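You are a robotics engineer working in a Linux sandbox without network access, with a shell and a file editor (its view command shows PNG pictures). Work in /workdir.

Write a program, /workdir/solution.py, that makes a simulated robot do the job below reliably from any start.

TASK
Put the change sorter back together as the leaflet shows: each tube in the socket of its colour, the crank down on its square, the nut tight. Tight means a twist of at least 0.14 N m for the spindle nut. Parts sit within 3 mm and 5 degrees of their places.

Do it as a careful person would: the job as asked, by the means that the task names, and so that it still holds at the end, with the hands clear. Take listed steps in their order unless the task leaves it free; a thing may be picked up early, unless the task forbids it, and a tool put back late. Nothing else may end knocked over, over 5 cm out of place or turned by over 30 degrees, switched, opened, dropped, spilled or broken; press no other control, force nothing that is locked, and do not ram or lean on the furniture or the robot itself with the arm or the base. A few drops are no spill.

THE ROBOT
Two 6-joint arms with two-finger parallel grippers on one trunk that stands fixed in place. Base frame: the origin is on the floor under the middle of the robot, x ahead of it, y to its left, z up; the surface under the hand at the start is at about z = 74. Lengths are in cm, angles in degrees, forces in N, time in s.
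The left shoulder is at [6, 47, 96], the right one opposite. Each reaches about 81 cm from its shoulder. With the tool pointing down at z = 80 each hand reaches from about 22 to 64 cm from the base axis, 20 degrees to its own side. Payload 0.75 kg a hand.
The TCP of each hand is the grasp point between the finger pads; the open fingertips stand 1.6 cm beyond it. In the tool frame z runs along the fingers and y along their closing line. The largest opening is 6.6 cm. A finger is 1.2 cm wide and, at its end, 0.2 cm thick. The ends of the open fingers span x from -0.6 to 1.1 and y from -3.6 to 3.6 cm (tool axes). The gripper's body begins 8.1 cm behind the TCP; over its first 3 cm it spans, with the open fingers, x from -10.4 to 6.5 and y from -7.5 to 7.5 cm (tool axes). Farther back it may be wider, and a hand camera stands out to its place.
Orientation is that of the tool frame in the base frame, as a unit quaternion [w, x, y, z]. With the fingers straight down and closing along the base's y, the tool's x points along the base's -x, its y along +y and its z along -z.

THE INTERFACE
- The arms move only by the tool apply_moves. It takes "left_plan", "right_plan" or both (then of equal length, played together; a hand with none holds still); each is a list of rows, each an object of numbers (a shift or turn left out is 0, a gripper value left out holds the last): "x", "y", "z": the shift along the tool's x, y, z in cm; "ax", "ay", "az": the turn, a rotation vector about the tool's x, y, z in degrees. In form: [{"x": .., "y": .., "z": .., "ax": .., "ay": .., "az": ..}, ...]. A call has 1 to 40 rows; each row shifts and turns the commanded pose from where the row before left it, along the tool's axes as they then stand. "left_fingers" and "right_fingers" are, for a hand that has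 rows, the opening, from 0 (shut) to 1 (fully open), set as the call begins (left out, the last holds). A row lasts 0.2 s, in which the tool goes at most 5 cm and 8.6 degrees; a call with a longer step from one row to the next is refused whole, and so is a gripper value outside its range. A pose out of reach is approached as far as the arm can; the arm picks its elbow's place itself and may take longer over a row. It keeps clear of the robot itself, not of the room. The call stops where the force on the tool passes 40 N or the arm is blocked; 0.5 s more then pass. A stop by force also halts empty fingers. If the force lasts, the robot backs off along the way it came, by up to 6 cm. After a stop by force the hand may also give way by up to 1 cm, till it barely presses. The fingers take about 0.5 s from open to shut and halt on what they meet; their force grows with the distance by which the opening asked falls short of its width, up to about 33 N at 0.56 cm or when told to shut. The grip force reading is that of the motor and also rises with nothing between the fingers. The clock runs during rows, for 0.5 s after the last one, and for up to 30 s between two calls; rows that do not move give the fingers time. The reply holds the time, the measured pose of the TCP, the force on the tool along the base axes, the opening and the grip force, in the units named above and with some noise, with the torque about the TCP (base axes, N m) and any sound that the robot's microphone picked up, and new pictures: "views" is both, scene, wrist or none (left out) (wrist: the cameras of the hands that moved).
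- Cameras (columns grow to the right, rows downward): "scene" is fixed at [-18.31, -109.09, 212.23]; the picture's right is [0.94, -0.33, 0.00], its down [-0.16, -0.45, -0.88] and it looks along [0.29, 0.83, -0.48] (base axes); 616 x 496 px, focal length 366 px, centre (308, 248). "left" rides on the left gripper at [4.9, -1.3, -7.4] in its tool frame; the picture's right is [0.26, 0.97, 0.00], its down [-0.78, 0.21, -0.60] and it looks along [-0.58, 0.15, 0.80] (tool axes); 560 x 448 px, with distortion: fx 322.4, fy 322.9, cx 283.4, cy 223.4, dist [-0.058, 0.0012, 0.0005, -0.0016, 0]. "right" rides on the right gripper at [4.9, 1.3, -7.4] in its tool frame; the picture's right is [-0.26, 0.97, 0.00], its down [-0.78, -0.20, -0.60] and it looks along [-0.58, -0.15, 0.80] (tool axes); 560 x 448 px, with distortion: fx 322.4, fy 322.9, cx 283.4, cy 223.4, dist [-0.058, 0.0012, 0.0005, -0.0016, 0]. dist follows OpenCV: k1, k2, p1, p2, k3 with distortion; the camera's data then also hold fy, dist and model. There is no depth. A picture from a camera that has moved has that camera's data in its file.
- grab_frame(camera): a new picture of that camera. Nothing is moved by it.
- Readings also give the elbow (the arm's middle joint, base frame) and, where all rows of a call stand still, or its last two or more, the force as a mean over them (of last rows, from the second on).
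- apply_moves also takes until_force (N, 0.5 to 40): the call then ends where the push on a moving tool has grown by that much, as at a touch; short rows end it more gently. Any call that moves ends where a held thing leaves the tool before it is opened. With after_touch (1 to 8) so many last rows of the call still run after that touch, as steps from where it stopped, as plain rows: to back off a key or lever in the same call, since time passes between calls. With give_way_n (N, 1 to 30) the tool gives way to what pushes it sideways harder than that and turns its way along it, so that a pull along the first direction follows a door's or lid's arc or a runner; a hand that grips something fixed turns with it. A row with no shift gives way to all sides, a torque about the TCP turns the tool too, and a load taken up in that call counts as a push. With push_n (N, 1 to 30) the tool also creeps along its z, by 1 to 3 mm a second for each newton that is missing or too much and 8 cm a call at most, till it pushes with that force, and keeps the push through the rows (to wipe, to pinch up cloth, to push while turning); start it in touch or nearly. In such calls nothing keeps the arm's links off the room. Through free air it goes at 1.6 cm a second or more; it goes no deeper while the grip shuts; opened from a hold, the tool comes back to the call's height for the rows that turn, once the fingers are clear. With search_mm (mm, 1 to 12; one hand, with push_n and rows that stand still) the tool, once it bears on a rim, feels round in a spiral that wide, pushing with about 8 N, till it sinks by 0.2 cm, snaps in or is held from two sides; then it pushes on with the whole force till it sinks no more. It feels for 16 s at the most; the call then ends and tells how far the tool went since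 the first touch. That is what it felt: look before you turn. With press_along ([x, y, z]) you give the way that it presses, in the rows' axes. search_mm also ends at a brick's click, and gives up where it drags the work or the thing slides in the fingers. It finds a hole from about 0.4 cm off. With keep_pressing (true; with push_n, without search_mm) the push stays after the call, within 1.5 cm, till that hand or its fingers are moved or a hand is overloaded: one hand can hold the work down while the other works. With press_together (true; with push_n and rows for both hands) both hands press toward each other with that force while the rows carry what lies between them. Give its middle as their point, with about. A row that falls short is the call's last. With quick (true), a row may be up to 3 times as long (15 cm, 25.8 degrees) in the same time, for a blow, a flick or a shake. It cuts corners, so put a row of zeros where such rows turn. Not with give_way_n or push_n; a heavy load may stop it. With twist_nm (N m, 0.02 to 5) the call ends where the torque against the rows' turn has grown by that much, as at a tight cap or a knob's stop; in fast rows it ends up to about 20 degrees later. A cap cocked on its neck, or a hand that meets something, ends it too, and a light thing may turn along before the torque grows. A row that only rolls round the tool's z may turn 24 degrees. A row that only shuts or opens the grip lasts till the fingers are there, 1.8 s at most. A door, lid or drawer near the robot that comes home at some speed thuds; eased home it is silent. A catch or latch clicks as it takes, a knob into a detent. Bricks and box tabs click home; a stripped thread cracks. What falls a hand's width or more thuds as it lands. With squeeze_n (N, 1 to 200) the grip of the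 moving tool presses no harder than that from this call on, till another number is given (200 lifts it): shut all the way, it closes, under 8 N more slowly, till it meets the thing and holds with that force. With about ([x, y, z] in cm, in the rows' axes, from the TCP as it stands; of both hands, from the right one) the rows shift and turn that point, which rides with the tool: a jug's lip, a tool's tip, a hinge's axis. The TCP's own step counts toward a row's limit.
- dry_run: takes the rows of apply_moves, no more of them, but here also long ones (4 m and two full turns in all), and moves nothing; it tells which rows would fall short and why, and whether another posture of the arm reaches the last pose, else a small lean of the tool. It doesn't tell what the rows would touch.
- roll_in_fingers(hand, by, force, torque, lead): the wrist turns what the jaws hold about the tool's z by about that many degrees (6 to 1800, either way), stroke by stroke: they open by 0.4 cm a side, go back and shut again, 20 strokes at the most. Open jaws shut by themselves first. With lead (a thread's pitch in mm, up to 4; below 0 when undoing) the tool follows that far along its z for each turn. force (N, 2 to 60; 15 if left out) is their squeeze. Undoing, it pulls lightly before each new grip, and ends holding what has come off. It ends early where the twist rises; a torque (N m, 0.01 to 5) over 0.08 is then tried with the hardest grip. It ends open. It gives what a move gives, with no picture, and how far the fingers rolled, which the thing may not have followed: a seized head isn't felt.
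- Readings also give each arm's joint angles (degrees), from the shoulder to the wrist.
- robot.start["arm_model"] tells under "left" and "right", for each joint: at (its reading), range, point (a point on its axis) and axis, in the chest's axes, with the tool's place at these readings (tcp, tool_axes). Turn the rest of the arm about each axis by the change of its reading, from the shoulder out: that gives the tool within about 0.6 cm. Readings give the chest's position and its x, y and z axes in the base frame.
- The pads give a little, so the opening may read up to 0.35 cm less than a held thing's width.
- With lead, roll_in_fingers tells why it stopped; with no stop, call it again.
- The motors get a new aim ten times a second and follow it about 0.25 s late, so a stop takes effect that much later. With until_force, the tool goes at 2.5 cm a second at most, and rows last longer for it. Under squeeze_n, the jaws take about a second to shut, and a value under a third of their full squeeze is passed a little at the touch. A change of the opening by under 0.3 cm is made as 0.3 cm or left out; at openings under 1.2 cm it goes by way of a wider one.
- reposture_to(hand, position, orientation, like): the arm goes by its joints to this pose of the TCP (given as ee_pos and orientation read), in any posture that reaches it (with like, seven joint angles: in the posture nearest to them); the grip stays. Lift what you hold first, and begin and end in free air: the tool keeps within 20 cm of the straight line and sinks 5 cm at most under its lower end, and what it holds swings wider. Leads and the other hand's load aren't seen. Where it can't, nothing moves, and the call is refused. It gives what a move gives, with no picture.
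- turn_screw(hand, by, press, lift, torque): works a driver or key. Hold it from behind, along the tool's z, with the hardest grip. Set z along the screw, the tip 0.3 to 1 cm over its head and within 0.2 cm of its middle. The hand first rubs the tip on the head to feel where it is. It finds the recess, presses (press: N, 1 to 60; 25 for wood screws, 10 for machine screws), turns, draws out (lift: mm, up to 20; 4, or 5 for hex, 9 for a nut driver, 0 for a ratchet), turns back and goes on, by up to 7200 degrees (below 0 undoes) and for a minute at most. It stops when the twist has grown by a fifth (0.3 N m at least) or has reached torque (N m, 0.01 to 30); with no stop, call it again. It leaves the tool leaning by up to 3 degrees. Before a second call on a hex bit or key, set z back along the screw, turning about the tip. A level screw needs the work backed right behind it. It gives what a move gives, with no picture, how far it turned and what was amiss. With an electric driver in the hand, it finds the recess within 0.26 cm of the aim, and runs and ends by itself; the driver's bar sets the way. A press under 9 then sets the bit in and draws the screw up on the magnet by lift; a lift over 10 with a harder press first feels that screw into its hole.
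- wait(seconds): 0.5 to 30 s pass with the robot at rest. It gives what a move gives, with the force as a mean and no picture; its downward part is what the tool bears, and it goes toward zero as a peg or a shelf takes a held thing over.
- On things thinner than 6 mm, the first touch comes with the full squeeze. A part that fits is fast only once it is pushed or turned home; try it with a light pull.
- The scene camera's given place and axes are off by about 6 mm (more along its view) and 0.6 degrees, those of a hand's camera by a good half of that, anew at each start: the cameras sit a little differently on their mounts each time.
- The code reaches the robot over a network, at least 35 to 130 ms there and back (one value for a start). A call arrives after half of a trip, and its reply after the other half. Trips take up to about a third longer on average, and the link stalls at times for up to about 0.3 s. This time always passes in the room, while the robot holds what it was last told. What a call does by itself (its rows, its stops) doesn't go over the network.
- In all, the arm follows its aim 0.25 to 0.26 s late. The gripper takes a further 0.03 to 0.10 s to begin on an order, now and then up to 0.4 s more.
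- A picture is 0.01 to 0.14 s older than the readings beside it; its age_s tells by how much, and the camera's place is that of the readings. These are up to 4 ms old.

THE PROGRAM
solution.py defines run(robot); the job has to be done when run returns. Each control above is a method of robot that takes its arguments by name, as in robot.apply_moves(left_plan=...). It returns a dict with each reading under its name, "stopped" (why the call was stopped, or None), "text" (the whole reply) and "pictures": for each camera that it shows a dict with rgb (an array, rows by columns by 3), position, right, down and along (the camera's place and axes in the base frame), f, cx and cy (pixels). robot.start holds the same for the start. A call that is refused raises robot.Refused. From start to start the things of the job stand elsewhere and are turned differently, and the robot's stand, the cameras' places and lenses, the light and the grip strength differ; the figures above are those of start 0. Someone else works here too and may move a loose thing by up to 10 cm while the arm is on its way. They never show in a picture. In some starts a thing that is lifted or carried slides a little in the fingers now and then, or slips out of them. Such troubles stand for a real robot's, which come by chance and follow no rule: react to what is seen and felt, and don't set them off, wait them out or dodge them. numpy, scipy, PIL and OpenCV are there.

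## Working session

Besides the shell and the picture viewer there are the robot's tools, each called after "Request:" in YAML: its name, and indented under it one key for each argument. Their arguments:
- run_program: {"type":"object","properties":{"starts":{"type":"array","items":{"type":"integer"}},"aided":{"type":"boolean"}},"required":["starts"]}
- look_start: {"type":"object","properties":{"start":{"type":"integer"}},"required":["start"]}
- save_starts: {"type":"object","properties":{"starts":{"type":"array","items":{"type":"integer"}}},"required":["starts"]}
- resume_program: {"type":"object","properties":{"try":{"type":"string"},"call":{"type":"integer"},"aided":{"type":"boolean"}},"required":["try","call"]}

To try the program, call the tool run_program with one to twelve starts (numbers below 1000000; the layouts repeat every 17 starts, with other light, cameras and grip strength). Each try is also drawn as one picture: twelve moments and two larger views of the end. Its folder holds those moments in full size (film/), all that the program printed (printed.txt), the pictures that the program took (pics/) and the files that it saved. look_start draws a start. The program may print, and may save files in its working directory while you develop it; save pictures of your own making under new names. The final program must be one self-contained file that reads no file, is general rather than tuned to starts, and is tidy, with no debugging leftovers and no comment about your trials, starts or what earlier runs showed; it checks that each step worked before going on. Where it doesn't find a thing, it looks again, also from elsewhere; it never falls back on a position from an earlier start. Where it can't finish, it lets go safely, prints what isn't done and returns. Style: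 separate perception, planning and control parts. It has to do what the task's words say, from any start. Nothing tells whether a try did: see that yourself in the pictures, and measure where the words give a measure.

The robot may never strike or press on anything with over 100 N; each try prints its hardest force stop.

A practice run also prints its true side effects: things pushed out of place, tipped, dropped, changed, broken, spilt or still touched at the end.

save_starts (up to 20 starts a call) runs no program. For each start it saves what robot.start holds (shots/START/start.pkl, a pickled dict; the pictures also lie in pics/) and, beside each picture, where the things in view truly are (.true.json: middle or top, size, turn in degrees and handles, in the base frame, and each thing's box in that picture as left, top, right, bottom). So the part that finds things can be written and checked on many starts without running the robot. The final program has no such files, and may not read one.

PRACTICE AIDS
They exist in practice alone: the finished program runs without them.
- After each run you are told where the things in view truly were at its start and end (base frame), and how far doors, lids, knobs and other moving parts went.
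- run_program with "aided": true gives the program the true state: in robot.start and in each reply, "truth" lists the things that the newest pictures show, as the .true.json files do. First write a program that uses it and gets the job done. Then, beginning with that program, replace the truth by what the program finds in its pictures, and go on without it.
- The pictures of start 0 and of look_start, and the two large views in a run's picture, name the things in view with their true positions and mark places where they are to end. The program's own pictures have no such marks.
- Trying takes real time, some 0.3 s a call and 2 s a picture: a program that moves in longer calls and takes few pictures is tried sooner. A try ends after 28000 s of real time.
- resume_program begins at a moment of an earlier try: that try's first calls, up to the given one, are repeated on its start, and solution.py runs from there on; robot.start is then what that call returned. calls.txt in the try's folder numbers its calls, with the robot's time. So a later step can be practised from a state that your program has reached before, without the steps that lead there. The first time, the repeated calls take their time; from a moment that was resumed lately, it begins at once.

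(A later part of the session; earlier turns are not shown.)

```bash
cd /workdir && ls -la src dev && wc -l src/*.py
```

```text
dev:
total 740
drwxr-xr-x 2 agent agent   4096 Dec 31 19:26 .
drwxr-xr-x 9 agent agent   4096 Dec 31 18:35 ..
-rw-r--r-- 1 agent agent    977 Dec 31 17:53 b1.py
-rw-r--r-- 1 agent agent   1137 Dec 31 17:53 b2.py
-rw-r--r-- 1 agent agent    582 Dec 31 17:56 b3.py
-rw-r--r-- 1 agent agent   1152 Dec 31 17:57 b4.py
-rw-r--r-- 1 agent agent   2385 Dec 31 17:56 ba.py
-rw-r--r-- 1 agent agent 509364 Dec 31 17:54 base_fit.pkl
-rw-r--r-- 1 agent agent   7325 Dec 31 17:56 base_fit2.pkl
-rw-r--r-- 1 agent agent   1058 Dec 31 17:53 bmodel.py
-rw-r--r-- 1 agent agent    787 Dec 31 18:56 c1.py
-rw-r--r-- 1 agent agent    751 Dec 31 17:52 camu.py
-rw-r--r-- 1 agent agent    736 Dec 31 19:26 d1.py
-rw-r--r-- 1 agent agent    459 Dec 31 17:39 e1.py
-rw-r--r-- 1 agent agent    792 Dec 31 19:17 e10.py
-rw-r--r-- 1 agent agent    240 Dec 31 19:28 e11.py
-rw-r--r-- 1 agent agent   1328 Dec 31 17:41 e2.py
-rw-r--r-- 1 agent agent   2198 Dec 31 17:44 e3.py
-rw-r--r-- 1 agent agent    870 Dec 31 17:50 e4.py
-rw-r--r-- 1 agent agent    701 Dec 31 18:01 e5.py
-rw-r--r-- 1 agent agent    575 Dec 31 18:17 e6.py
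-rw-r--r-- 1 agent agent   1211 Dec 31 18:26 e7.py
-rw-r--r-- 1 agent agent   1634 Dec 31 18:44 e8.py
-rw-r--r-- 1 agent agent    962 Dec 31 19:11 e9.py
-rw-r--r-- 1 agent agent   5534 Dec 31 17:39 exlib.py
-rw-r--r-- 1 agent agent   2916 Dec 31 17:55 f1.py
-rw-r--r-- 1 agent agent   2914 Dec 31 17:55 f2.py
-rw-r--r-- 1 agent agent   1993 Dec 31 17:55 fing.pkl
-rw-r--r-- 1 agent agent   1728 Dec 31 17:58 fit_bowl.pkl
-rw-r--r-- 1 agent agent   1720 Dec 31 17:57 fit_crank.pkl
-rw-r--r-- 1 agent agent   1597 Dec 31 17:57 fit_disc.pkl
-rw-r--r-- 1 agent agent    862 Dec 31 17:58 fit_nut.pkl
-rw-r--r-- 1 agent agent   1532 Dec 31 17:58 fit_rail.pkl
-rw-r--r-- 1 agent agent   1219 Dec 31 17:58 fit_shield.pkl
-rw-r--r-- 1 agent agent   1281 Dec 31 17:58 fit_stand.pkl
-rw-r--r-- 1 agent agent    702 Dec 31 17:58 fit_tube.pkl
-rw-r--r-- 1 agent agent   2272 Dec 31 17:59 k1.py
-rw-r--r-- 1 agent agent    431 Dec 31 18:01 k2.py
-rw-r--r-- 1 agent agent    297 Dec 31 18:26 k3.py
-rw-r--r-- 1 agent agent    891 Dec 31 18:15 lay.py
-rw-r--r-- 1 agent agent   4069 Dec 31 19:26 lib.py
-rwxr-xr-x 1 agent agent    127 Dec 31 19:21 mk.sh
-rw-r--r-- 1 agent agent    444 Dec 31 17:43 ml.py
-rw-r--r-- 1 agent agent    802 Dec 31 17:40 mont.py
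-rw-r--r-- 1 agent agent   1718 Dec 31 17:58 p1.py
-rw-r--r-- 1 agent agent   1962 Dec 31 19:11 p2.py
-rw-r--r-- 1 agent agent   1608 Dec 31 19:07 p3.py
-rw-r--r-- 1 agent agent    507 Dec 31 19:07 p3r.py
-rw-r--r-- 1 agent agent    925 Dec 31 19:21 p4.py
-rw-r--r-- 1 agent agent    748 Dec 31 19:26 p5.py
-rw-r--r-- 1 agent agent   2556 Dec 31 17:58 pmodel.py
-rw-r--r-- 1 agent agent   3063 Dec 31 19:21 rec.py
-rw-r--r-- 1 agent agent    694 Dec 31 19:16 s1.py
-rw-r--r-- 1 agent agent    361 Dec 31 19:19 s2.py
-rw-r--r-- 1 agent agent    734 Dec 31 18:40 t2.py
-rw-r--r-- 1 agent agent    694 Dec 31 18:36 t_plan.py
-rw-r--r-- 1 agent agent   8085 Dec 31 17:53 trk.py
-rw-r--r-- 1 agent agent    204 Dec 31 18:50 v1.py

src:
total 104
drwxr-xr-x 2 agent agent  4096 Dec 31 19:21 .
drwxr-xr-x 9 agent agent  4096 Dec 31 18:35 ..
-rw-r--r-- 1 agent agent  9383 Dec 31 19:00 a_geometry.py
-rw-r--r-- 1 agent agent  7745 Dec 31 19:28 b_parts.py
-rw-r--r-- 1 agent agent  7525 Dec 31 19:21 c_robot.py
-rw-r--r-- 1 agent agent 13181 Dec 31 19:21 d_perception.py
-rw-r--r-- 1 agent agent 15092 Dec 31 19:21 d_world.py
-rw-r--r-- 1 agent agent  9045 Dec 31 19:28 e_planning.py
-rw-r--r-- 1 agent agent  4588 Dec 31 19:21 f_control.py
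-rw-r--r-- 1 agent agent 13885 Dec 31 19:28 g_job.py
  213 src/a_geometry.py
  145 src/b_parts.py
  145 src/c_robot.py
  242 src/d_perception.py
  299 src/d_world.py
  170 src/e_planning.py
   96 src/f_control.py
  269 src/g_job.py
 1579 total
```

```bash
cd /workdir && cat src/a_geometry.py src/b_parts.py src/c_robot.py
```

```text
"""Puts the change sorter together: tubes, shield, rail, bowl, disc, crank, nut.

Lengths are in cm and angles in degrees. A pose is a 4 x 4 matrix; a twist is a
shift followed by a rotation vector in radians.
"""
from collections import namedtuple
from itertools import product

import cv2
import numpy as np
from scipy.spatial.transform import Rotation


# =============================================================================
# Geometry
# =============================================================================

def turn(axis, degrees):
    """Pose, or array of poses, turned about a coordinate axis."""
    angle = np.radians(degrees)
    i, j = {'x': (1, 2), 'y': (2, 0), 'z': (0, 1)}[axis]
    pose = np.tile(np.eye(4), np.shape(angle) + (1, 1))
    pose[..., i, i] = pose[..., j, j] = np.cos(angle)
    pose[..., j, i] = np.sin(angle)
    pose[..., i, j] = -np.sin(angle)
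    return pose


def shift(x=0.0, y=0.0, z=0.0):
    """Pose, or array of poses, shifted along the coordinate axes."""
    offset = np.stack(np.broadcast_arrays(x, y, z), -1)
    pose = np.tile(np.eye(4), offset.shape[:-1] + (1, 1))
    pose[..., :3, 3] = offset
    return pose


DOWN = turn('y', 180)


def inverse(pose):
    return np.linalg.inv(pose)


def transform(pose, points):
    """Points (n x 3) carried by a pose, or by each of an array of poses."""
    return points @ np.swapaxes(pose[..., :3, :3], -1, -2) + pose[..., None, :3, 3]


def twist_pose(twist):
    pose = shift(*twist[:3])
    pose[:3, :3] = cv2.Rodrigues(np.array(twist[3:], float))[0]
    return pose


def pose_twist(pose):
    return np.r_[pose[:3, 3], Rotation.from_matrix(pose[:3, :3]).as_rotvec()]


def adjoint(pose):
    """Matrix that takes a twist from the axes of a pose to those of its parent."""
    rotation = pose[:3, :3]
    matrix = np.zeros((6, 6))
    matrix[:3, :3] = matrix[3:, 3:] = rotation
    matrix[:3, 3:] = np.cross(pose[:3, 3], rotation.T).T
    return matrix


def gap(first, second):
    """Distance and angle between two poses."""
    twist = pose_twist(inverse(first) @ second)
    return np.linalg.norm(twist[:3]), np.degrees(np.linalg.norm(twist[3:]))


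def yaw_of(pose):
    return np.degrees(np.arctan2(pose[1, 0], pose[0, 0]))


def lean_of(pose):
    """Angle between the z axis of a pose and the vertical."""
    return np.degrees(np.arccos(np.clip(pose[..., 2, 2], -1, 1)))


def wrap(degrees, period=360):
    return (degrees + period / 2) % period - period / 2


def unit(vectors):
    return vectors / np.maximum(np.linalg.norm(vectors, axis=-1, keepdims=True), 1e-9)


Box = namedtuple('Box', 'x y z colour bevel', defaults=[0.03])
Ring = namedtuple('Ring', 'centre inner outer z colour bevel', defaults=[0.03])
Hole = namedtuple('Hole', 'centre radius z')
Outline = namedtuple('Outline', 'points tangents outward rim colours probes')


class Shape:
    """A rigid body made of boxes and upright rings, sampled along its edges."""

    def __init__(self, step, *pieces):
        self.step = step
        self.edges, self.walls, self.boxes, self.rings = [], [], [], []
        for piece in pieces:
            {Box: self._add_box, Ring: self._add_ring, Hole: self._add_hole}[type(piece)](*piece)
        self.edges = np.vstack(self.edges)
        self.walls = np.vstack(self.walls or [np.zeros((0, 5))])
        self.boxes = np.reshape(self.boxes, (-1, 8))
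        self.rings = np.reshape(self.rings, (-1, 7))
        points = self.edges[:, :3]
        self.low, self.high = points.min(0), points.max(0)
        self.centre, self.radius = (self.low + self.high) / 2, np.linalg.norm(self.high - self.low) / 2
        self.samples = points[np.unique(np.round(points / 1.3), axis=0, return_index=True)[1]]

    def _stations(self, low, high):
        count = max(1, round((high - low) / self.step))
        return low + (np.arange(count) + 0.5) / count * (high - low)

    def _add_edge(self, points, tangent, first_normal, second_normal, bevel, colour):
        vectors = np.broadcast_arrays(points, tangent, first_normal, second_normal)
        self.edges.append(np.hstack([*vectors, np.tile([bevel, colour], (len(points), 1))]))

    def _add_box(self, x, y, z, colour, bevel):
        limits, axes = np.sort([x, y, z], axis=1).astype(float), np.eye(3)
        self.boxes.append([*limits[:, 0], *limits[:, 1], bevel, colour])
        for along, i, j in product(range(3), (0, 1), (0, 1)):
            u, v = (along + 1) % 3, (along + 2) % 3
            low, high = limits[along]
            if high - low >= 0.35:
                points = (self._stations(low + bevel, high - bevel)[:, None] * axes[along]
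                          + limits[u, i] * axes[u] + limits[v, j] * axes[v])
                self._add_edge(points, axes[along], (2 * i - 1) * axes[u], (2 * j - 1) * axes[v],
                               bevel, colour)

    def _add_circle(self, centre, radius, z, up, outward, bevel, colour):
        count = max(14, round(2 * np.pi * radius / self.step))
        radial = turn('z', np.arange(count) * 360 / count)[:, :3, 0]
        self._add_edge(np.r_[centre, z] + radius * radial, np.cross([0, 0, 1], radial),
                       [0, 0, up], outward * radial, bevel, colour)

    def _add_ring(self, centre, inner, outer, z, colour, bevel):
        self.rings.append([*centre, *z, inner, outer, bevel])
        for level, up in zip(z, (-1, 1)):
            self._add_circle(centre, outer, level, up, 1, bevel, colour)
            if inner > 0:
                self._add_circle(centre, inner, level, up, -1, 0, ANY)
        levels = self._stations(z[0] + bevel, z[1] - bevel)
        self.walls.append([[*centre, level, outer, colour] for level in levels])

    def _add_hole(self, centre, radius, z):
        self._add_circle(centre, radius, z, 1, -1, 0, ANY)

    def outline(self, eye):
        """Edge points that face the eye; rim marks those on a silhouette."""
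        points, tangents, first, second, bevel, colours = np.split(self.edges, [3, 6, 9, 12, 13], 1)
        sight = unit(eye - points)
        faces = np.stack([(first * sight).sum(1) > 0, (second * sight).sum(1) > 0])
        rim, facing = faces[0] != faces[1], faces.any(0)
        middle = unit(first + second)
        outward = unit(np.cross(tangents, sight))
        outward *= np.sign((outward * middle).sum(1, keepdims=True))
        points = points + bevel * (np.where(rim[:, None], outward, middle) - first - second)
        probes = points + (0.04 + 0.3 * bevel) * middle
        groups = [[column[facing] for column in (points, tangents, outward, rim, colours[:, 0], probes)]]

        offset = eye[:2] - self.walls[:, :2]
        ratio = self.walls[:, 3] / np.maximum(np.linalg.norm(offset, axis=1), 1e-6)
        walls, offset, ratio = self.walls[ratio < 0.83], offset[ratio < 0.83], ratio[ratio < 0.83]
        for side in (-1, 1):
            angle = np.arctan2(offset[:, 1], offset[:, 0]) + side * np.arccos(ratio)
            outward = np.c_[np.cos(angle), np.sin(angle), 0 * angle]
            points = walls[:, :3] + walls[:, 3:4] * outward
            groups.append([points, np.tile([0, 0, 1.0], (len(walls), 1)), outward,
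                           np.ones(len(walls), bool), walls[:, 4], points + 0.04 * outward])
        return Outline(*map(np.concatenate, zip(*groups)))

    def hides(self, points, eye):
        """Which of the points this body hides from the eye."""
        ray = eye - points
        ray[np.abs(ray) < 1e-9] = 1e-9
        hidden = np.zeros(len(points), bool)
        for box in self.boxes[self.boxes[:, 7] != GLASS]:
            inset = 0.3 * box[6]
            low, high = (box[:3] + inset - points) / ray, (box[3:6] - inset - points) / ray
            hidden |= (np.maximum(np.minimum(low, high).max(1), 0)
                       < np.minimum(np.maximum(low, high).min(1), 1))
        a = (ray[:, :2] ** 2).sum(1)
        for x, y, bottom, top, inner, outer, bevel in self.rings:
            offset = points[:, :2] - [x, y]
            b, c = (offset * ray[:, :2]).sum(1), (offset ** 2).sum(1)
            root = np.sqrt(np.maximum(b * b - a * (c - outer ** 2), 0))
            low = (bottom + 0.3 * bevel - points[:, 2]) / ray[:, 2]
            high = (top - 0.3 * bevel - points[:, 2]) / ray[:, 2]
            enter = np.maximum(np.maximum(np.minimum(low, high), (-b - root) / a), 0)
            leave = np.minimum(np.minimum(np.maximum(low, high), (-b + root) / a), 1)
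            widest = np.maximum(a * enter ** 2 + 2 * b * enter, a * leave ** 2 + 2 * b * leave) + c
            hidden |= (enter < leave) & (widest > inner ** 2)
        return hidden

    def distance(self, points):
        """Signed distance from each point to the body."""
        def outside(excess):
            return np.linalg.norm(np.maximum(excess, 0), axis=1) + np.minimum(excess.max(1), 0)

        nearest = np.full(len(points), np.inf)
        for box in self.boxes:
            nearest = np.minimum(nearest, outside(np.maximum(box[:3] - points, points - box[3:6])))
        for x, y, bottom, top, inner, outer, _ in self.rings:
            radial = np.hypot(points[:, 0] - x, points[:, 1] - y)
            excess = np.c_[np.maximum(radial - outer, inner - radial if inner else -outer),
                           np.maximum(bottom - points[:, 2], points[:, 2] - top)]
            nearest = np.minimum(nearest, outside(excess))
        return nearest


# =============================================================================
# Models of the parts
# =============================================================================
# Each part's frame has its origin on the underside and z up. On the base, x runs
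# along the row of sockets and -y is the front.

ANY, GLASS, TEAL, GREEN, RED, BLUE, ORANGE, YELLOW, CREAM, BLACK, BRASS, WOOD, STEEL = range(13)

FEET, PLATE_TOP, POST_TOP, TOWER_TOP = 0.27, 1.97, 9.73, 11.74
SOCKET_Y, SOCKET_TOP, SLOT_Y = -5.31, 3.01, -7.90
SPINDLE, SPINDLE_TOP = (0, 1.73), 19.0
PIN_X, PIN_TOP = 8.41, 11.0
TUBE_HEIGHT, STAND_FLOOR, BOWL_FLOOR, HUB_TOP, SQUARE_TOP = 7.48, 0.4, 0.43, 4.57, 5.37
# Colour, place of the socket along the row, and radius of each tube.
TUBES = {'quarter tube': (ORANGE, 5.60, 1.455), 'dime tube': (GREEN, -5.60, 1.135),
         'nickel tube': (BLUE, 1.71, 1.30), 'penny tube': (RED, -2.00, 1.19)}
ROUND = 15

# pose: the tool in the part's frame; width: of the part between the pads;
# opening: of the fingers on the way in; cost: how much it is to be avoided.
Grasp = namedtuple('Grasp', 'pose width opening cost')
# symmetry: the turn about z that leaves the part the same; key: a colour to seek it by, and
# where on the part, give or take, its middle lies; patch: how much of it shows, in square cm.
Part = namedtuple('Part', 'shape symmetry key patch grasps', defaults=[()])


def pinches(point, heading, width, opening, depth, cost=0.0, steepest=50):
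    """Grasps that close across the heading and lean along it, with the point on the pads."""
    grasps = []
    for way, lean in product((0, 180), range(-steepest, steepest + 1, 5)):
        if abs(lean) > 20 or lean % 10 == 0:
            pose = (shift(*point) @ turn('z', heading + way) @ turn('y', -lean) @ DOWN
                    @ shift(-0.2 * depth, 0, -depth))
            grasps.append(Grasp(pose, width, opening, cost + (lean / 30) ** 2 + 0.3 * (lean < 0)))
    return grasps


def base_part():
    pieces = [Box((-9.5, 9.5), (-8.97, 8.97), (FEET, PLATE_TOP), TEAL, 0.4),
              Box((-3.41, 3.41), (-2.62, 8.43), (1.37, TOWER_TOP + 0.02), TEAL, 0.5),
              Ring(SPINDLE, 0, 0.39, (TOWER_TOP - 0.3, 18.87), STEEL, 0.25)]
    for colour, x, radius in TUBES.values():
        pieces.append(Ring((x, SOCKET_Y), radius + 0.057, radius + 0.36, (PLATE_TOP, SOCKET_TOP), colour, 0))
    for side in (-1, 1):
        post = (1.67, POST_TOP)
        pieces += [Box((side * 0.91, side * 1.5), (7.25, 8.33), (TOWER_TOP - 0.3, 12.41), TEAL, 0.08),
                   Box((side * 7.73, side * 8.27), (-7.66, -4.21), post, TEAL),
                   Box((side * 7.73, side * 8.27), (-8.79, -8.15), post, TEAL),
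                   Box((side * 8.27, side * 9.11), (-8.79, -4.21), post, TEAL),
                   Ring((side * PIN_X, SOCKET_Y + 0.02), 0, 0.29, (POST_TOP - 0.2, 10.87), STEEL, 0.2)]
    return Part(Shape(0.45, *pieces), 360, (TEAL, (0, 0.5, 4.5), 3.5), 380)


def tube_part(colour, radius):
    shape = Shape(0.25, Ring((0, 0), radius - 0.2, radius, (0, TUBE_HEIGHT), colour, 0.04))
    grasps = pinches((0, 0, TUBE_HEIGHT - 0.7), 0, 2 * radius, 2 * radius + 2.2, 0.8, steepest=70)
    return Part(shape, ROUND, (colour, (0, 0, TUBE_HEIGHT / 2), 0.8), 14, grasps)


def stand_part():
    blocks = [Box((x * 4.71, x * 6.27), (y * 0.275, y * 1.03), (0.25, 2.15), WOOD)
              for x, y in product((-1, 1), repeat=2)]
    plate = Box((-7.5, 7.5), (-2.97, 2.97), (0, 0.35), WOOD)
    return Part(Shape(0.3, plate, *blocks), 180, (WOOD, (0, 0, 0.5), 1.5), 70)


def shield_part():
    shape = Shape(0.25, Box((-8.2, 8.2), (-0.2, 0.2), (6.8, 7.6), BLACK),
                  Box((-8.2, 8.2), (-0.15, 0.15), (0, 6.8), GLASS, 0))
    grasps = [grasp for x in (0, -2, 2, -4, 4, -5.5, 5.5)
              for grasp in pinches((x, 0, 7.0), 0, 0.4, 2.6, 0.5, (x / 4) ** 2, 70)]
    return Part(shape, 180, (BLACK, (0, 0, 7.2), 1.5), 11, grasps)


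def rail_part():
    holes = [Hole((x, 0.83), radius - 0.205, 0.47) for _, x, radius in TUBES.values()]
    holes += [Hole((side * PIN_X, 0.83), 0.37, 0.47) for side in (-1, 1)]
    shape = Shape(0.3, Box((-9.1, 9.1), (-2.57, 2.57), (0, 0.47), STEEL),
                  Box((-9.1, 9.1), (-2.57, -2.21), (0.45, 1.6), YELLOW),
                  Box((-9.1, 9.1), (2.29, 2.57), (0.37, 1.29), STEEL), *holes)
    grasps = [grasp for x in (0, -2.5, 2.5, -5, 5)
              for grasp in pinches((x, -2.39, 1.2), 0, 0.36, 2.2, 1.1, (x / 4) ** 2)]
    return Part(shape, 360, (YELLOW, (0, -2.39, 1.2), 1.5), 14, grasps)


def bowl_part():
    spout = [Box((-1.53, 1.53), (-7.44, -7.16), (0, 1.34), RED),
             Box((-1.43, 1.43), (-7.34, -5.0), (0, 0.3), RED, 0)]
    spout += [Box((side * 1.26, side * 1.53), (-7.44, -5.0), (0, 1.34), RED) for side in (-1, 1)]
    shape = Shape(0.3, Ring((0, 0), 4.915, 5.25, (0, 3.8), CREAM, 0.04),
                  Ring((0, 0), 0.476, 5.0, (0, BOWL_FLOOR), CREAM, 0),
                  Box((-0.79, 0.79), (5.0, 6.6), (0, 0.45), CREAM), *spout)
    grasps = [grasp for angle in range(0, 360, 15)
              for grasp in pinches(turn('z', angle)[:3, :3] @ [5.08, 0, 2.8], angle + 90, 0.34, 2.6, 0.6)]
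    return Part(shape, 360, (CREAM, (0, 0, 2.2), 1.2), 95, grasps)


def disc_part():
    shape = Shape(0.22, Ring((0, 0), 0, 4.6, (0, 0.41), BLACK),
                  Ring((0, 0), 0, 1.52, (0.2, HUB_TOP), BLACK),
                  Box((-0.9, 0.9), (-0.9, 0.9), (HUB_TOP - 0.2, SQUARE_TOP), STEEL),
                  Hole((0, 0), 0.47, SQUARE_TOP))
    grasps = [grasp for heading in range(0, 90, ROUND)
              for grasp in pinches((0, 0, 3.6), heading, 3.05, 5.2, 0.6, steepest=60)]
    return Part(shape, 90, (BLACK, (0, 0, 0.8), 1.2), 60, grasps)


def crank_part():
    frame = [box for side in (-1, 1)
             for box in (Box((side * 0.99, side * 1.6), (-1.6, 1.6), (0, 0.78), STEEL),
                         Box((-0.99, 0.99), (side * 0.99, side * 1.6), (0, 0.78), STEEL))]
    shape = Shape(0.2, Box((1.6, 6.42), (-0.59, 0.59), (0, 0.75), STEEL),
                  Ring((5.64, 0), 0, 0.69, (0.75, 3.12), RED, 0.08),
                  Ring((-3.1, 0), 0, 1.57, (0, 0.79), STEEL), *frame)
    return Part(shape, 360, (RED, (5.64, 0, 2.0), 0.4), 3, pinches((0, 0, 0.5), 0, 3.2, 5.0, 1.25))


def nut_part():
    shape = Shape(0.14, Ring((0, 0), 0.45, 1.4, (0, 1.19), BRASS))
    return Part(shape, ROUND, (BRASS, (0, 0, 0.8), 0.4), 7, pinches((0, 0, 0.75), 0, 2.8, 4.6, 1.05))


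PARTS = {'base': base_part(),
         **{name: tube_part(colour, radius) for name, (colour, _, radius) in TUBES.items()},
         'stand': stand_part(), 'shield': shield_part(), 'rail': rail_part(), 'bowl': bowl_part(),
         'disc': disc_part(), 'crank': crank_part(), 'nut': nut_part()}

# host: the part that takes it; pose: its place in the host's frame; travel: how far
# above that place the two first meet; turns: the turn about z between equal places.
Seat = namedtuple('Seat', 'host pose travel turns')
DISC_LEVEL = TOWER_TOP + BOWL_FLOOR
NUT_LEVEL = DISC_LEVEL + SQUARE_TOP
# In the leaflet's order.
SEATS = {
    **{name: Seat('base', shift(x, SOCKET_Y, PLATE_TOP), SOCKET_TOP - PLATE_TOP, ROUND)
       for name, (_, x, _) in TUBES.items()},
    'shield': Seat('base', shift(0, SLOT_Y, PLATE_TOP), POST_TOP - PLATE_TOP, 180),
    'rail': Seat('base', shift(0, SOCKET_Y - 0.81, POST_TOP), PIN_TOP - POST_TOP, 360),
    'bowl': Seat('base', shift(*SPINDLE, TOWER_TOP), SPINDLE_TOP - TOWER_TOP, 360),
    'disc': Seat('base', shift(*SPINDLE, DISC_LEVEL), SPINDLE_TOP - DISC_LEVEL, ROUND),
    'crank': Seat('disc', shift(z=HUB_TOP), SPINDLE_TOP - DISC_LEVEL - HUB_TOP, 90),
    'nut': Seat('base', shift(*SPINDLE, NUT_LEVEL), SPINDLE_TOP - NUT_LEVEL, ROUND),
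}


# =============================================================================
# Model of the robot
# =============================================================================

HANDS = ('left', 'right')
OTHER_HAND = {'left': 'right', 'right': 'left'}
SIDE = {'left': 1, 'right': -1}
SHOULDER = {'left': np.array([6, 47, 96.0]), 'right': np.array([6, -47, 96.0])}
ELBOW_OFFSET, LINK_LENGTH, HAND_LENGTH = 5.955, 30.0, 19.975
JOINT_AXES = 'zyyzyz'
LINKS = [shift(), shift(ELBOW_OFFSET, 0, LINK_LENGTH), shift(z=LINK_LENGTH),
         shift(), shift(), shift(z=HAND_LENGTH)]
# The working range keeps away from the joint stops and the singular postures.
JOINT_LOW = np.array([-110, -70, 20, -120, 8, -170.0])
JOINT_HIGH = np.array([110, 70, 150, 120, 123, 170.0])
FULL_OPENING = 6.6
CAMERA_MOUNT = {'left': twist_pose([4.8351, -1.3047, -7.3153, -0.5433, -0.4182, 1.2638]),
                'right': twist_pose([4.8365, 1.3097, -7.4198, -0.4483, -0.5821, 1.7600])}

# Sections of a finger: z, then the spans in x and, from the pad outward, in y.
FINGER_SECTIONS = np.array([[1.62, -0.26, 0.74, 0.00, 0.15], [-3.5, -2.10, 1.80, 0.50, 2.47],
                            [-4.4, -2.50, 2.60, 0.55, 2.55], [-5.1, -2.70, 2.65, 0.55, 2.55],
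                            [-7.3, -2.00, 1.90, 0.55, 2.55]])
# Balls that cover the gripper's body and the wrist: x, y, z, radius.
BODY_BALLS = np.array(
    [(x, y, -8.6, 1.8) for x in (-1.1, 1.5) for y in np.linspace(-6.4, 6.4, 7)]
    + [(x, y, z, 1.7) for x, z in ((5.4, -8.0), (4.0, -9.5)) for y in (-1.4, 1.4)]
    + [(x, y, -11.7, 2.7) for x in (-9.7, -7.2, -4.7) for y in (-1.0, 1.0)]
    + [(-0.7, 0, -12.0, 3.6), (0, 0, -16.0, 4.0), (0, 0, -20.0, 4.2)])


def joint_margin(joints):
    """Degrees left to the nearest end of the working range."""
    return np.minimum(joints - JOINT_LOW, JOINT_HIGH - joints).min(-1)


def joint_loads(joints):
    """Lever of the arm's weight at each joint, as a share of its greatest."""
    q = np.radians(np.moveaxis(joints, -1, 0))
    upper, fore = np.sin(q[1] + 0.2), np.sin(q[1] + q[2])
    reach = np.cos(q[1] + q[2]) * np.cos(q[3]) * np.sin(q[4]) + fore * np.cos(q[4])
    roll = -fore * np.sin(q[3]) * np.sin(q[4])
    pitch = fore * np.cos(q[3]) * np.cos(q[4]) + np.cos(q[1] + q[2]) * np.sin(q[4])
    return np.stack([0 * fore, 0.55 * upper + 0.38 * fore + 0.07 * reach,
                     0.85 * fore + 0.15 * reach, roll, pitch, 0 * fore], -1)


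def finger_corners(opening, levels):
    """Corners of both fingers' sections at these levels, as finger x level x corner x 3."""
    z, *spans = FINGER_SECTIONS[::-1].T
    x_low, x_high, y_low, y_high = (np.interp(levels, z, span) for span in spans)
    corners = np.array([[x, y + opening / 2, levels]
                        for x in (x_low, (x_low + x_high) / 2, x_high) for y in (y_low, y_high)])
    corners = corners.transpose(2, 0, 1)
    return np.stack([corners, corners * [1, -1, 1]])


def hand_balls(opening, coarse=False):
    """Balls, in the tool's axes, that cover the whole hand."""
    if coarse:
        return np.vstack([np.c_[finger_corners(opening, np.array([0.8, -2, -5])).mean(2).reshape(-1, 3), [0.9, 1.8, 2.5] * 2],
                          BODY_BALLS])
    tips = finger_corners(opening, np.r_[1.62:-3:-0.65, -3.5:-7.5:-0.9]).reshape(-1, 3)
    return np.vstack([np.c_[tips, np.interp(-tips[:, 2], [-1.6, 1, 5], [0, 0.05, 0.4])], BODY_BALLS])


def joint_twists(frames):
    """Twist of the tool, in base axes, for one degree of each joint."""
    axes = [frame[:3, 'xyz'.index(axis)] for frame, axis in zip(frames, JOINT_AXES)]
    points = [frame[:3, 3] for frame in frames]
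    return np.radians(np.c_[np.cross(points, axes), axes].T)


class Linkage:
    """Relates an arm's joint readings to the poses of its links."""

    def __init__(self, hand):
        self.hand = hand
        # By joint: a fixed offset, a give in proportion to its load, and a passing flex.
        self.errors = np.zeros((3, 6))

    def _error(self, joints):
        offsets, give, flex = self.errors
        return offsets + give * joint_loads(joints) + flex

    def chain(self, joints):
        """Frames of the six joints, and the tool's pose."""
        frames, pose = [], shift(*SHOULDER[self.hand])
        for axis, angle, link in zip(JOINT_AXES, np.moveaxis(joints + self._error(joints), -1, 0), LINKS):
            frames.append(pose @ turn(axis, angle))
            pose = frames[-1] @ link
        return frames, pose

    def tool(self, joints):
        return self.chain(joints)[1]

    def solve(self, pose):
        """Joint angles for a pose or an array of poses; beyond reach, the elbow's is negative."""
        wrist = pose[..., :3, 3] - HAND_LENGTH * pose[..., :3, 2] - SHOULDER[self.hand]
        upper, kink = np.hypot(ELBOW_OFFSET, LINK_LENGTH), np.arctan2(ELBOW_OFFSET, LINK_LENGTH)
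        cosine = ((wrist ** 2).sum(-1) - upper ** 2 - LINK_LENGTH ** 2) / (2 * upper * LINK_LENGTH)
        bend = np.arccos(np.clip(cosine, -1, 1))
        waist = np.degrees(np.arctan2(wrist[..., 1], wrist[..., 0]))
        shoulder = np.degrees(np.arctan2(np.hypot(wrist[..., 0], wrist[..., 1]), wrist[..., 2]) - kink
                              - np.arctan2(LINK_LENGTH * np.sin(bend), upper + LINK_LENGTH * np.cos(bend)))
        elbow = np.degrees(bend + kink)
        rest = turn('y', -shoulder - elbow) @ turn('z', -waist) @ pose
        angles = np.stack([waist, shoulder, np.where(cosine < 1, elbow, -10),
                           np.degrees(np.arctan2(rest[..., 1, 2], rest[..., 0, 2])), lean_of(rest),
                           np.degrees(np.arctan2(rest[..., 2, 1], -rest[..., 2, 0]))], -1)
        return angles - self._error(angles - self.errors[0])

    def balls(self, joints, carried):
        """Centres and radii of balls on the arm's links and of those that the tool carries."""
        frames, tool = self.chain(joints)
        shoulder, elbow, wrist = (frames[i][..., None, :3, 3] for i in (1, 2, 3))
        share = np.linspace(0, 1, 7)[:-1, None]
        centres = [transform(tool, carried[:, :3]), elbow + share * (wrist - elbow),
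                   shoulder + share[3:] * (elbow - shoulder)]
        return np.concatenate(centres, -2), np.r_[carried[:, 3], np.full(9, 4.0)]

    def line(self, start, goal, step, angle_step):
        """Joint angles in a straight line to the goal, so close that the tool moves a step at most."""
        tools = self.tool(np.linspace(start, goal, 9))
        moves = [gap(a, b) for a, b in zip(tools, tools[1:])]
        count = int(8 * (np.max(moves, 0) / [step, angle_step]).max()) + 1
        return np.linspace(start, goal, count + 1)[1:]


def read_joints(hand, reply):
    """Joint angles that best fit all of a reply's rounded readings."""
    waist, shoulder, _, elbow, roll, pitch, spin = reply[hand + '_joint angles']
    sign = -SIDE[hand]
    joints = np.array([sign * waist, shoulder, elbow, sign * roll, pitch, sign * spin])
    frames, tool = Linkage(hand).chain(joints)
    twists = joint_twists(frames)
    rows, misses = [np.eye(6) / 0.04], [np.zeros(6)]
    for key, point, used, spread in (('_ee_pos', tool[:3, 3], 6, 0.01),
                                     ('_elbow', frames[2][:3, 3], 2, 0.04)):
        motion = twists[:3] + np.cross(twists[3:].T, point).T
        rows.append(motion * (np.arange(6) < used) / spread)
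        misses.append((reply[hand + key] - point) / spread)
    return joints + np.linalg.lstsq(np.vstack(rows), np.concatenate(misses), rcond=None)[0]
```

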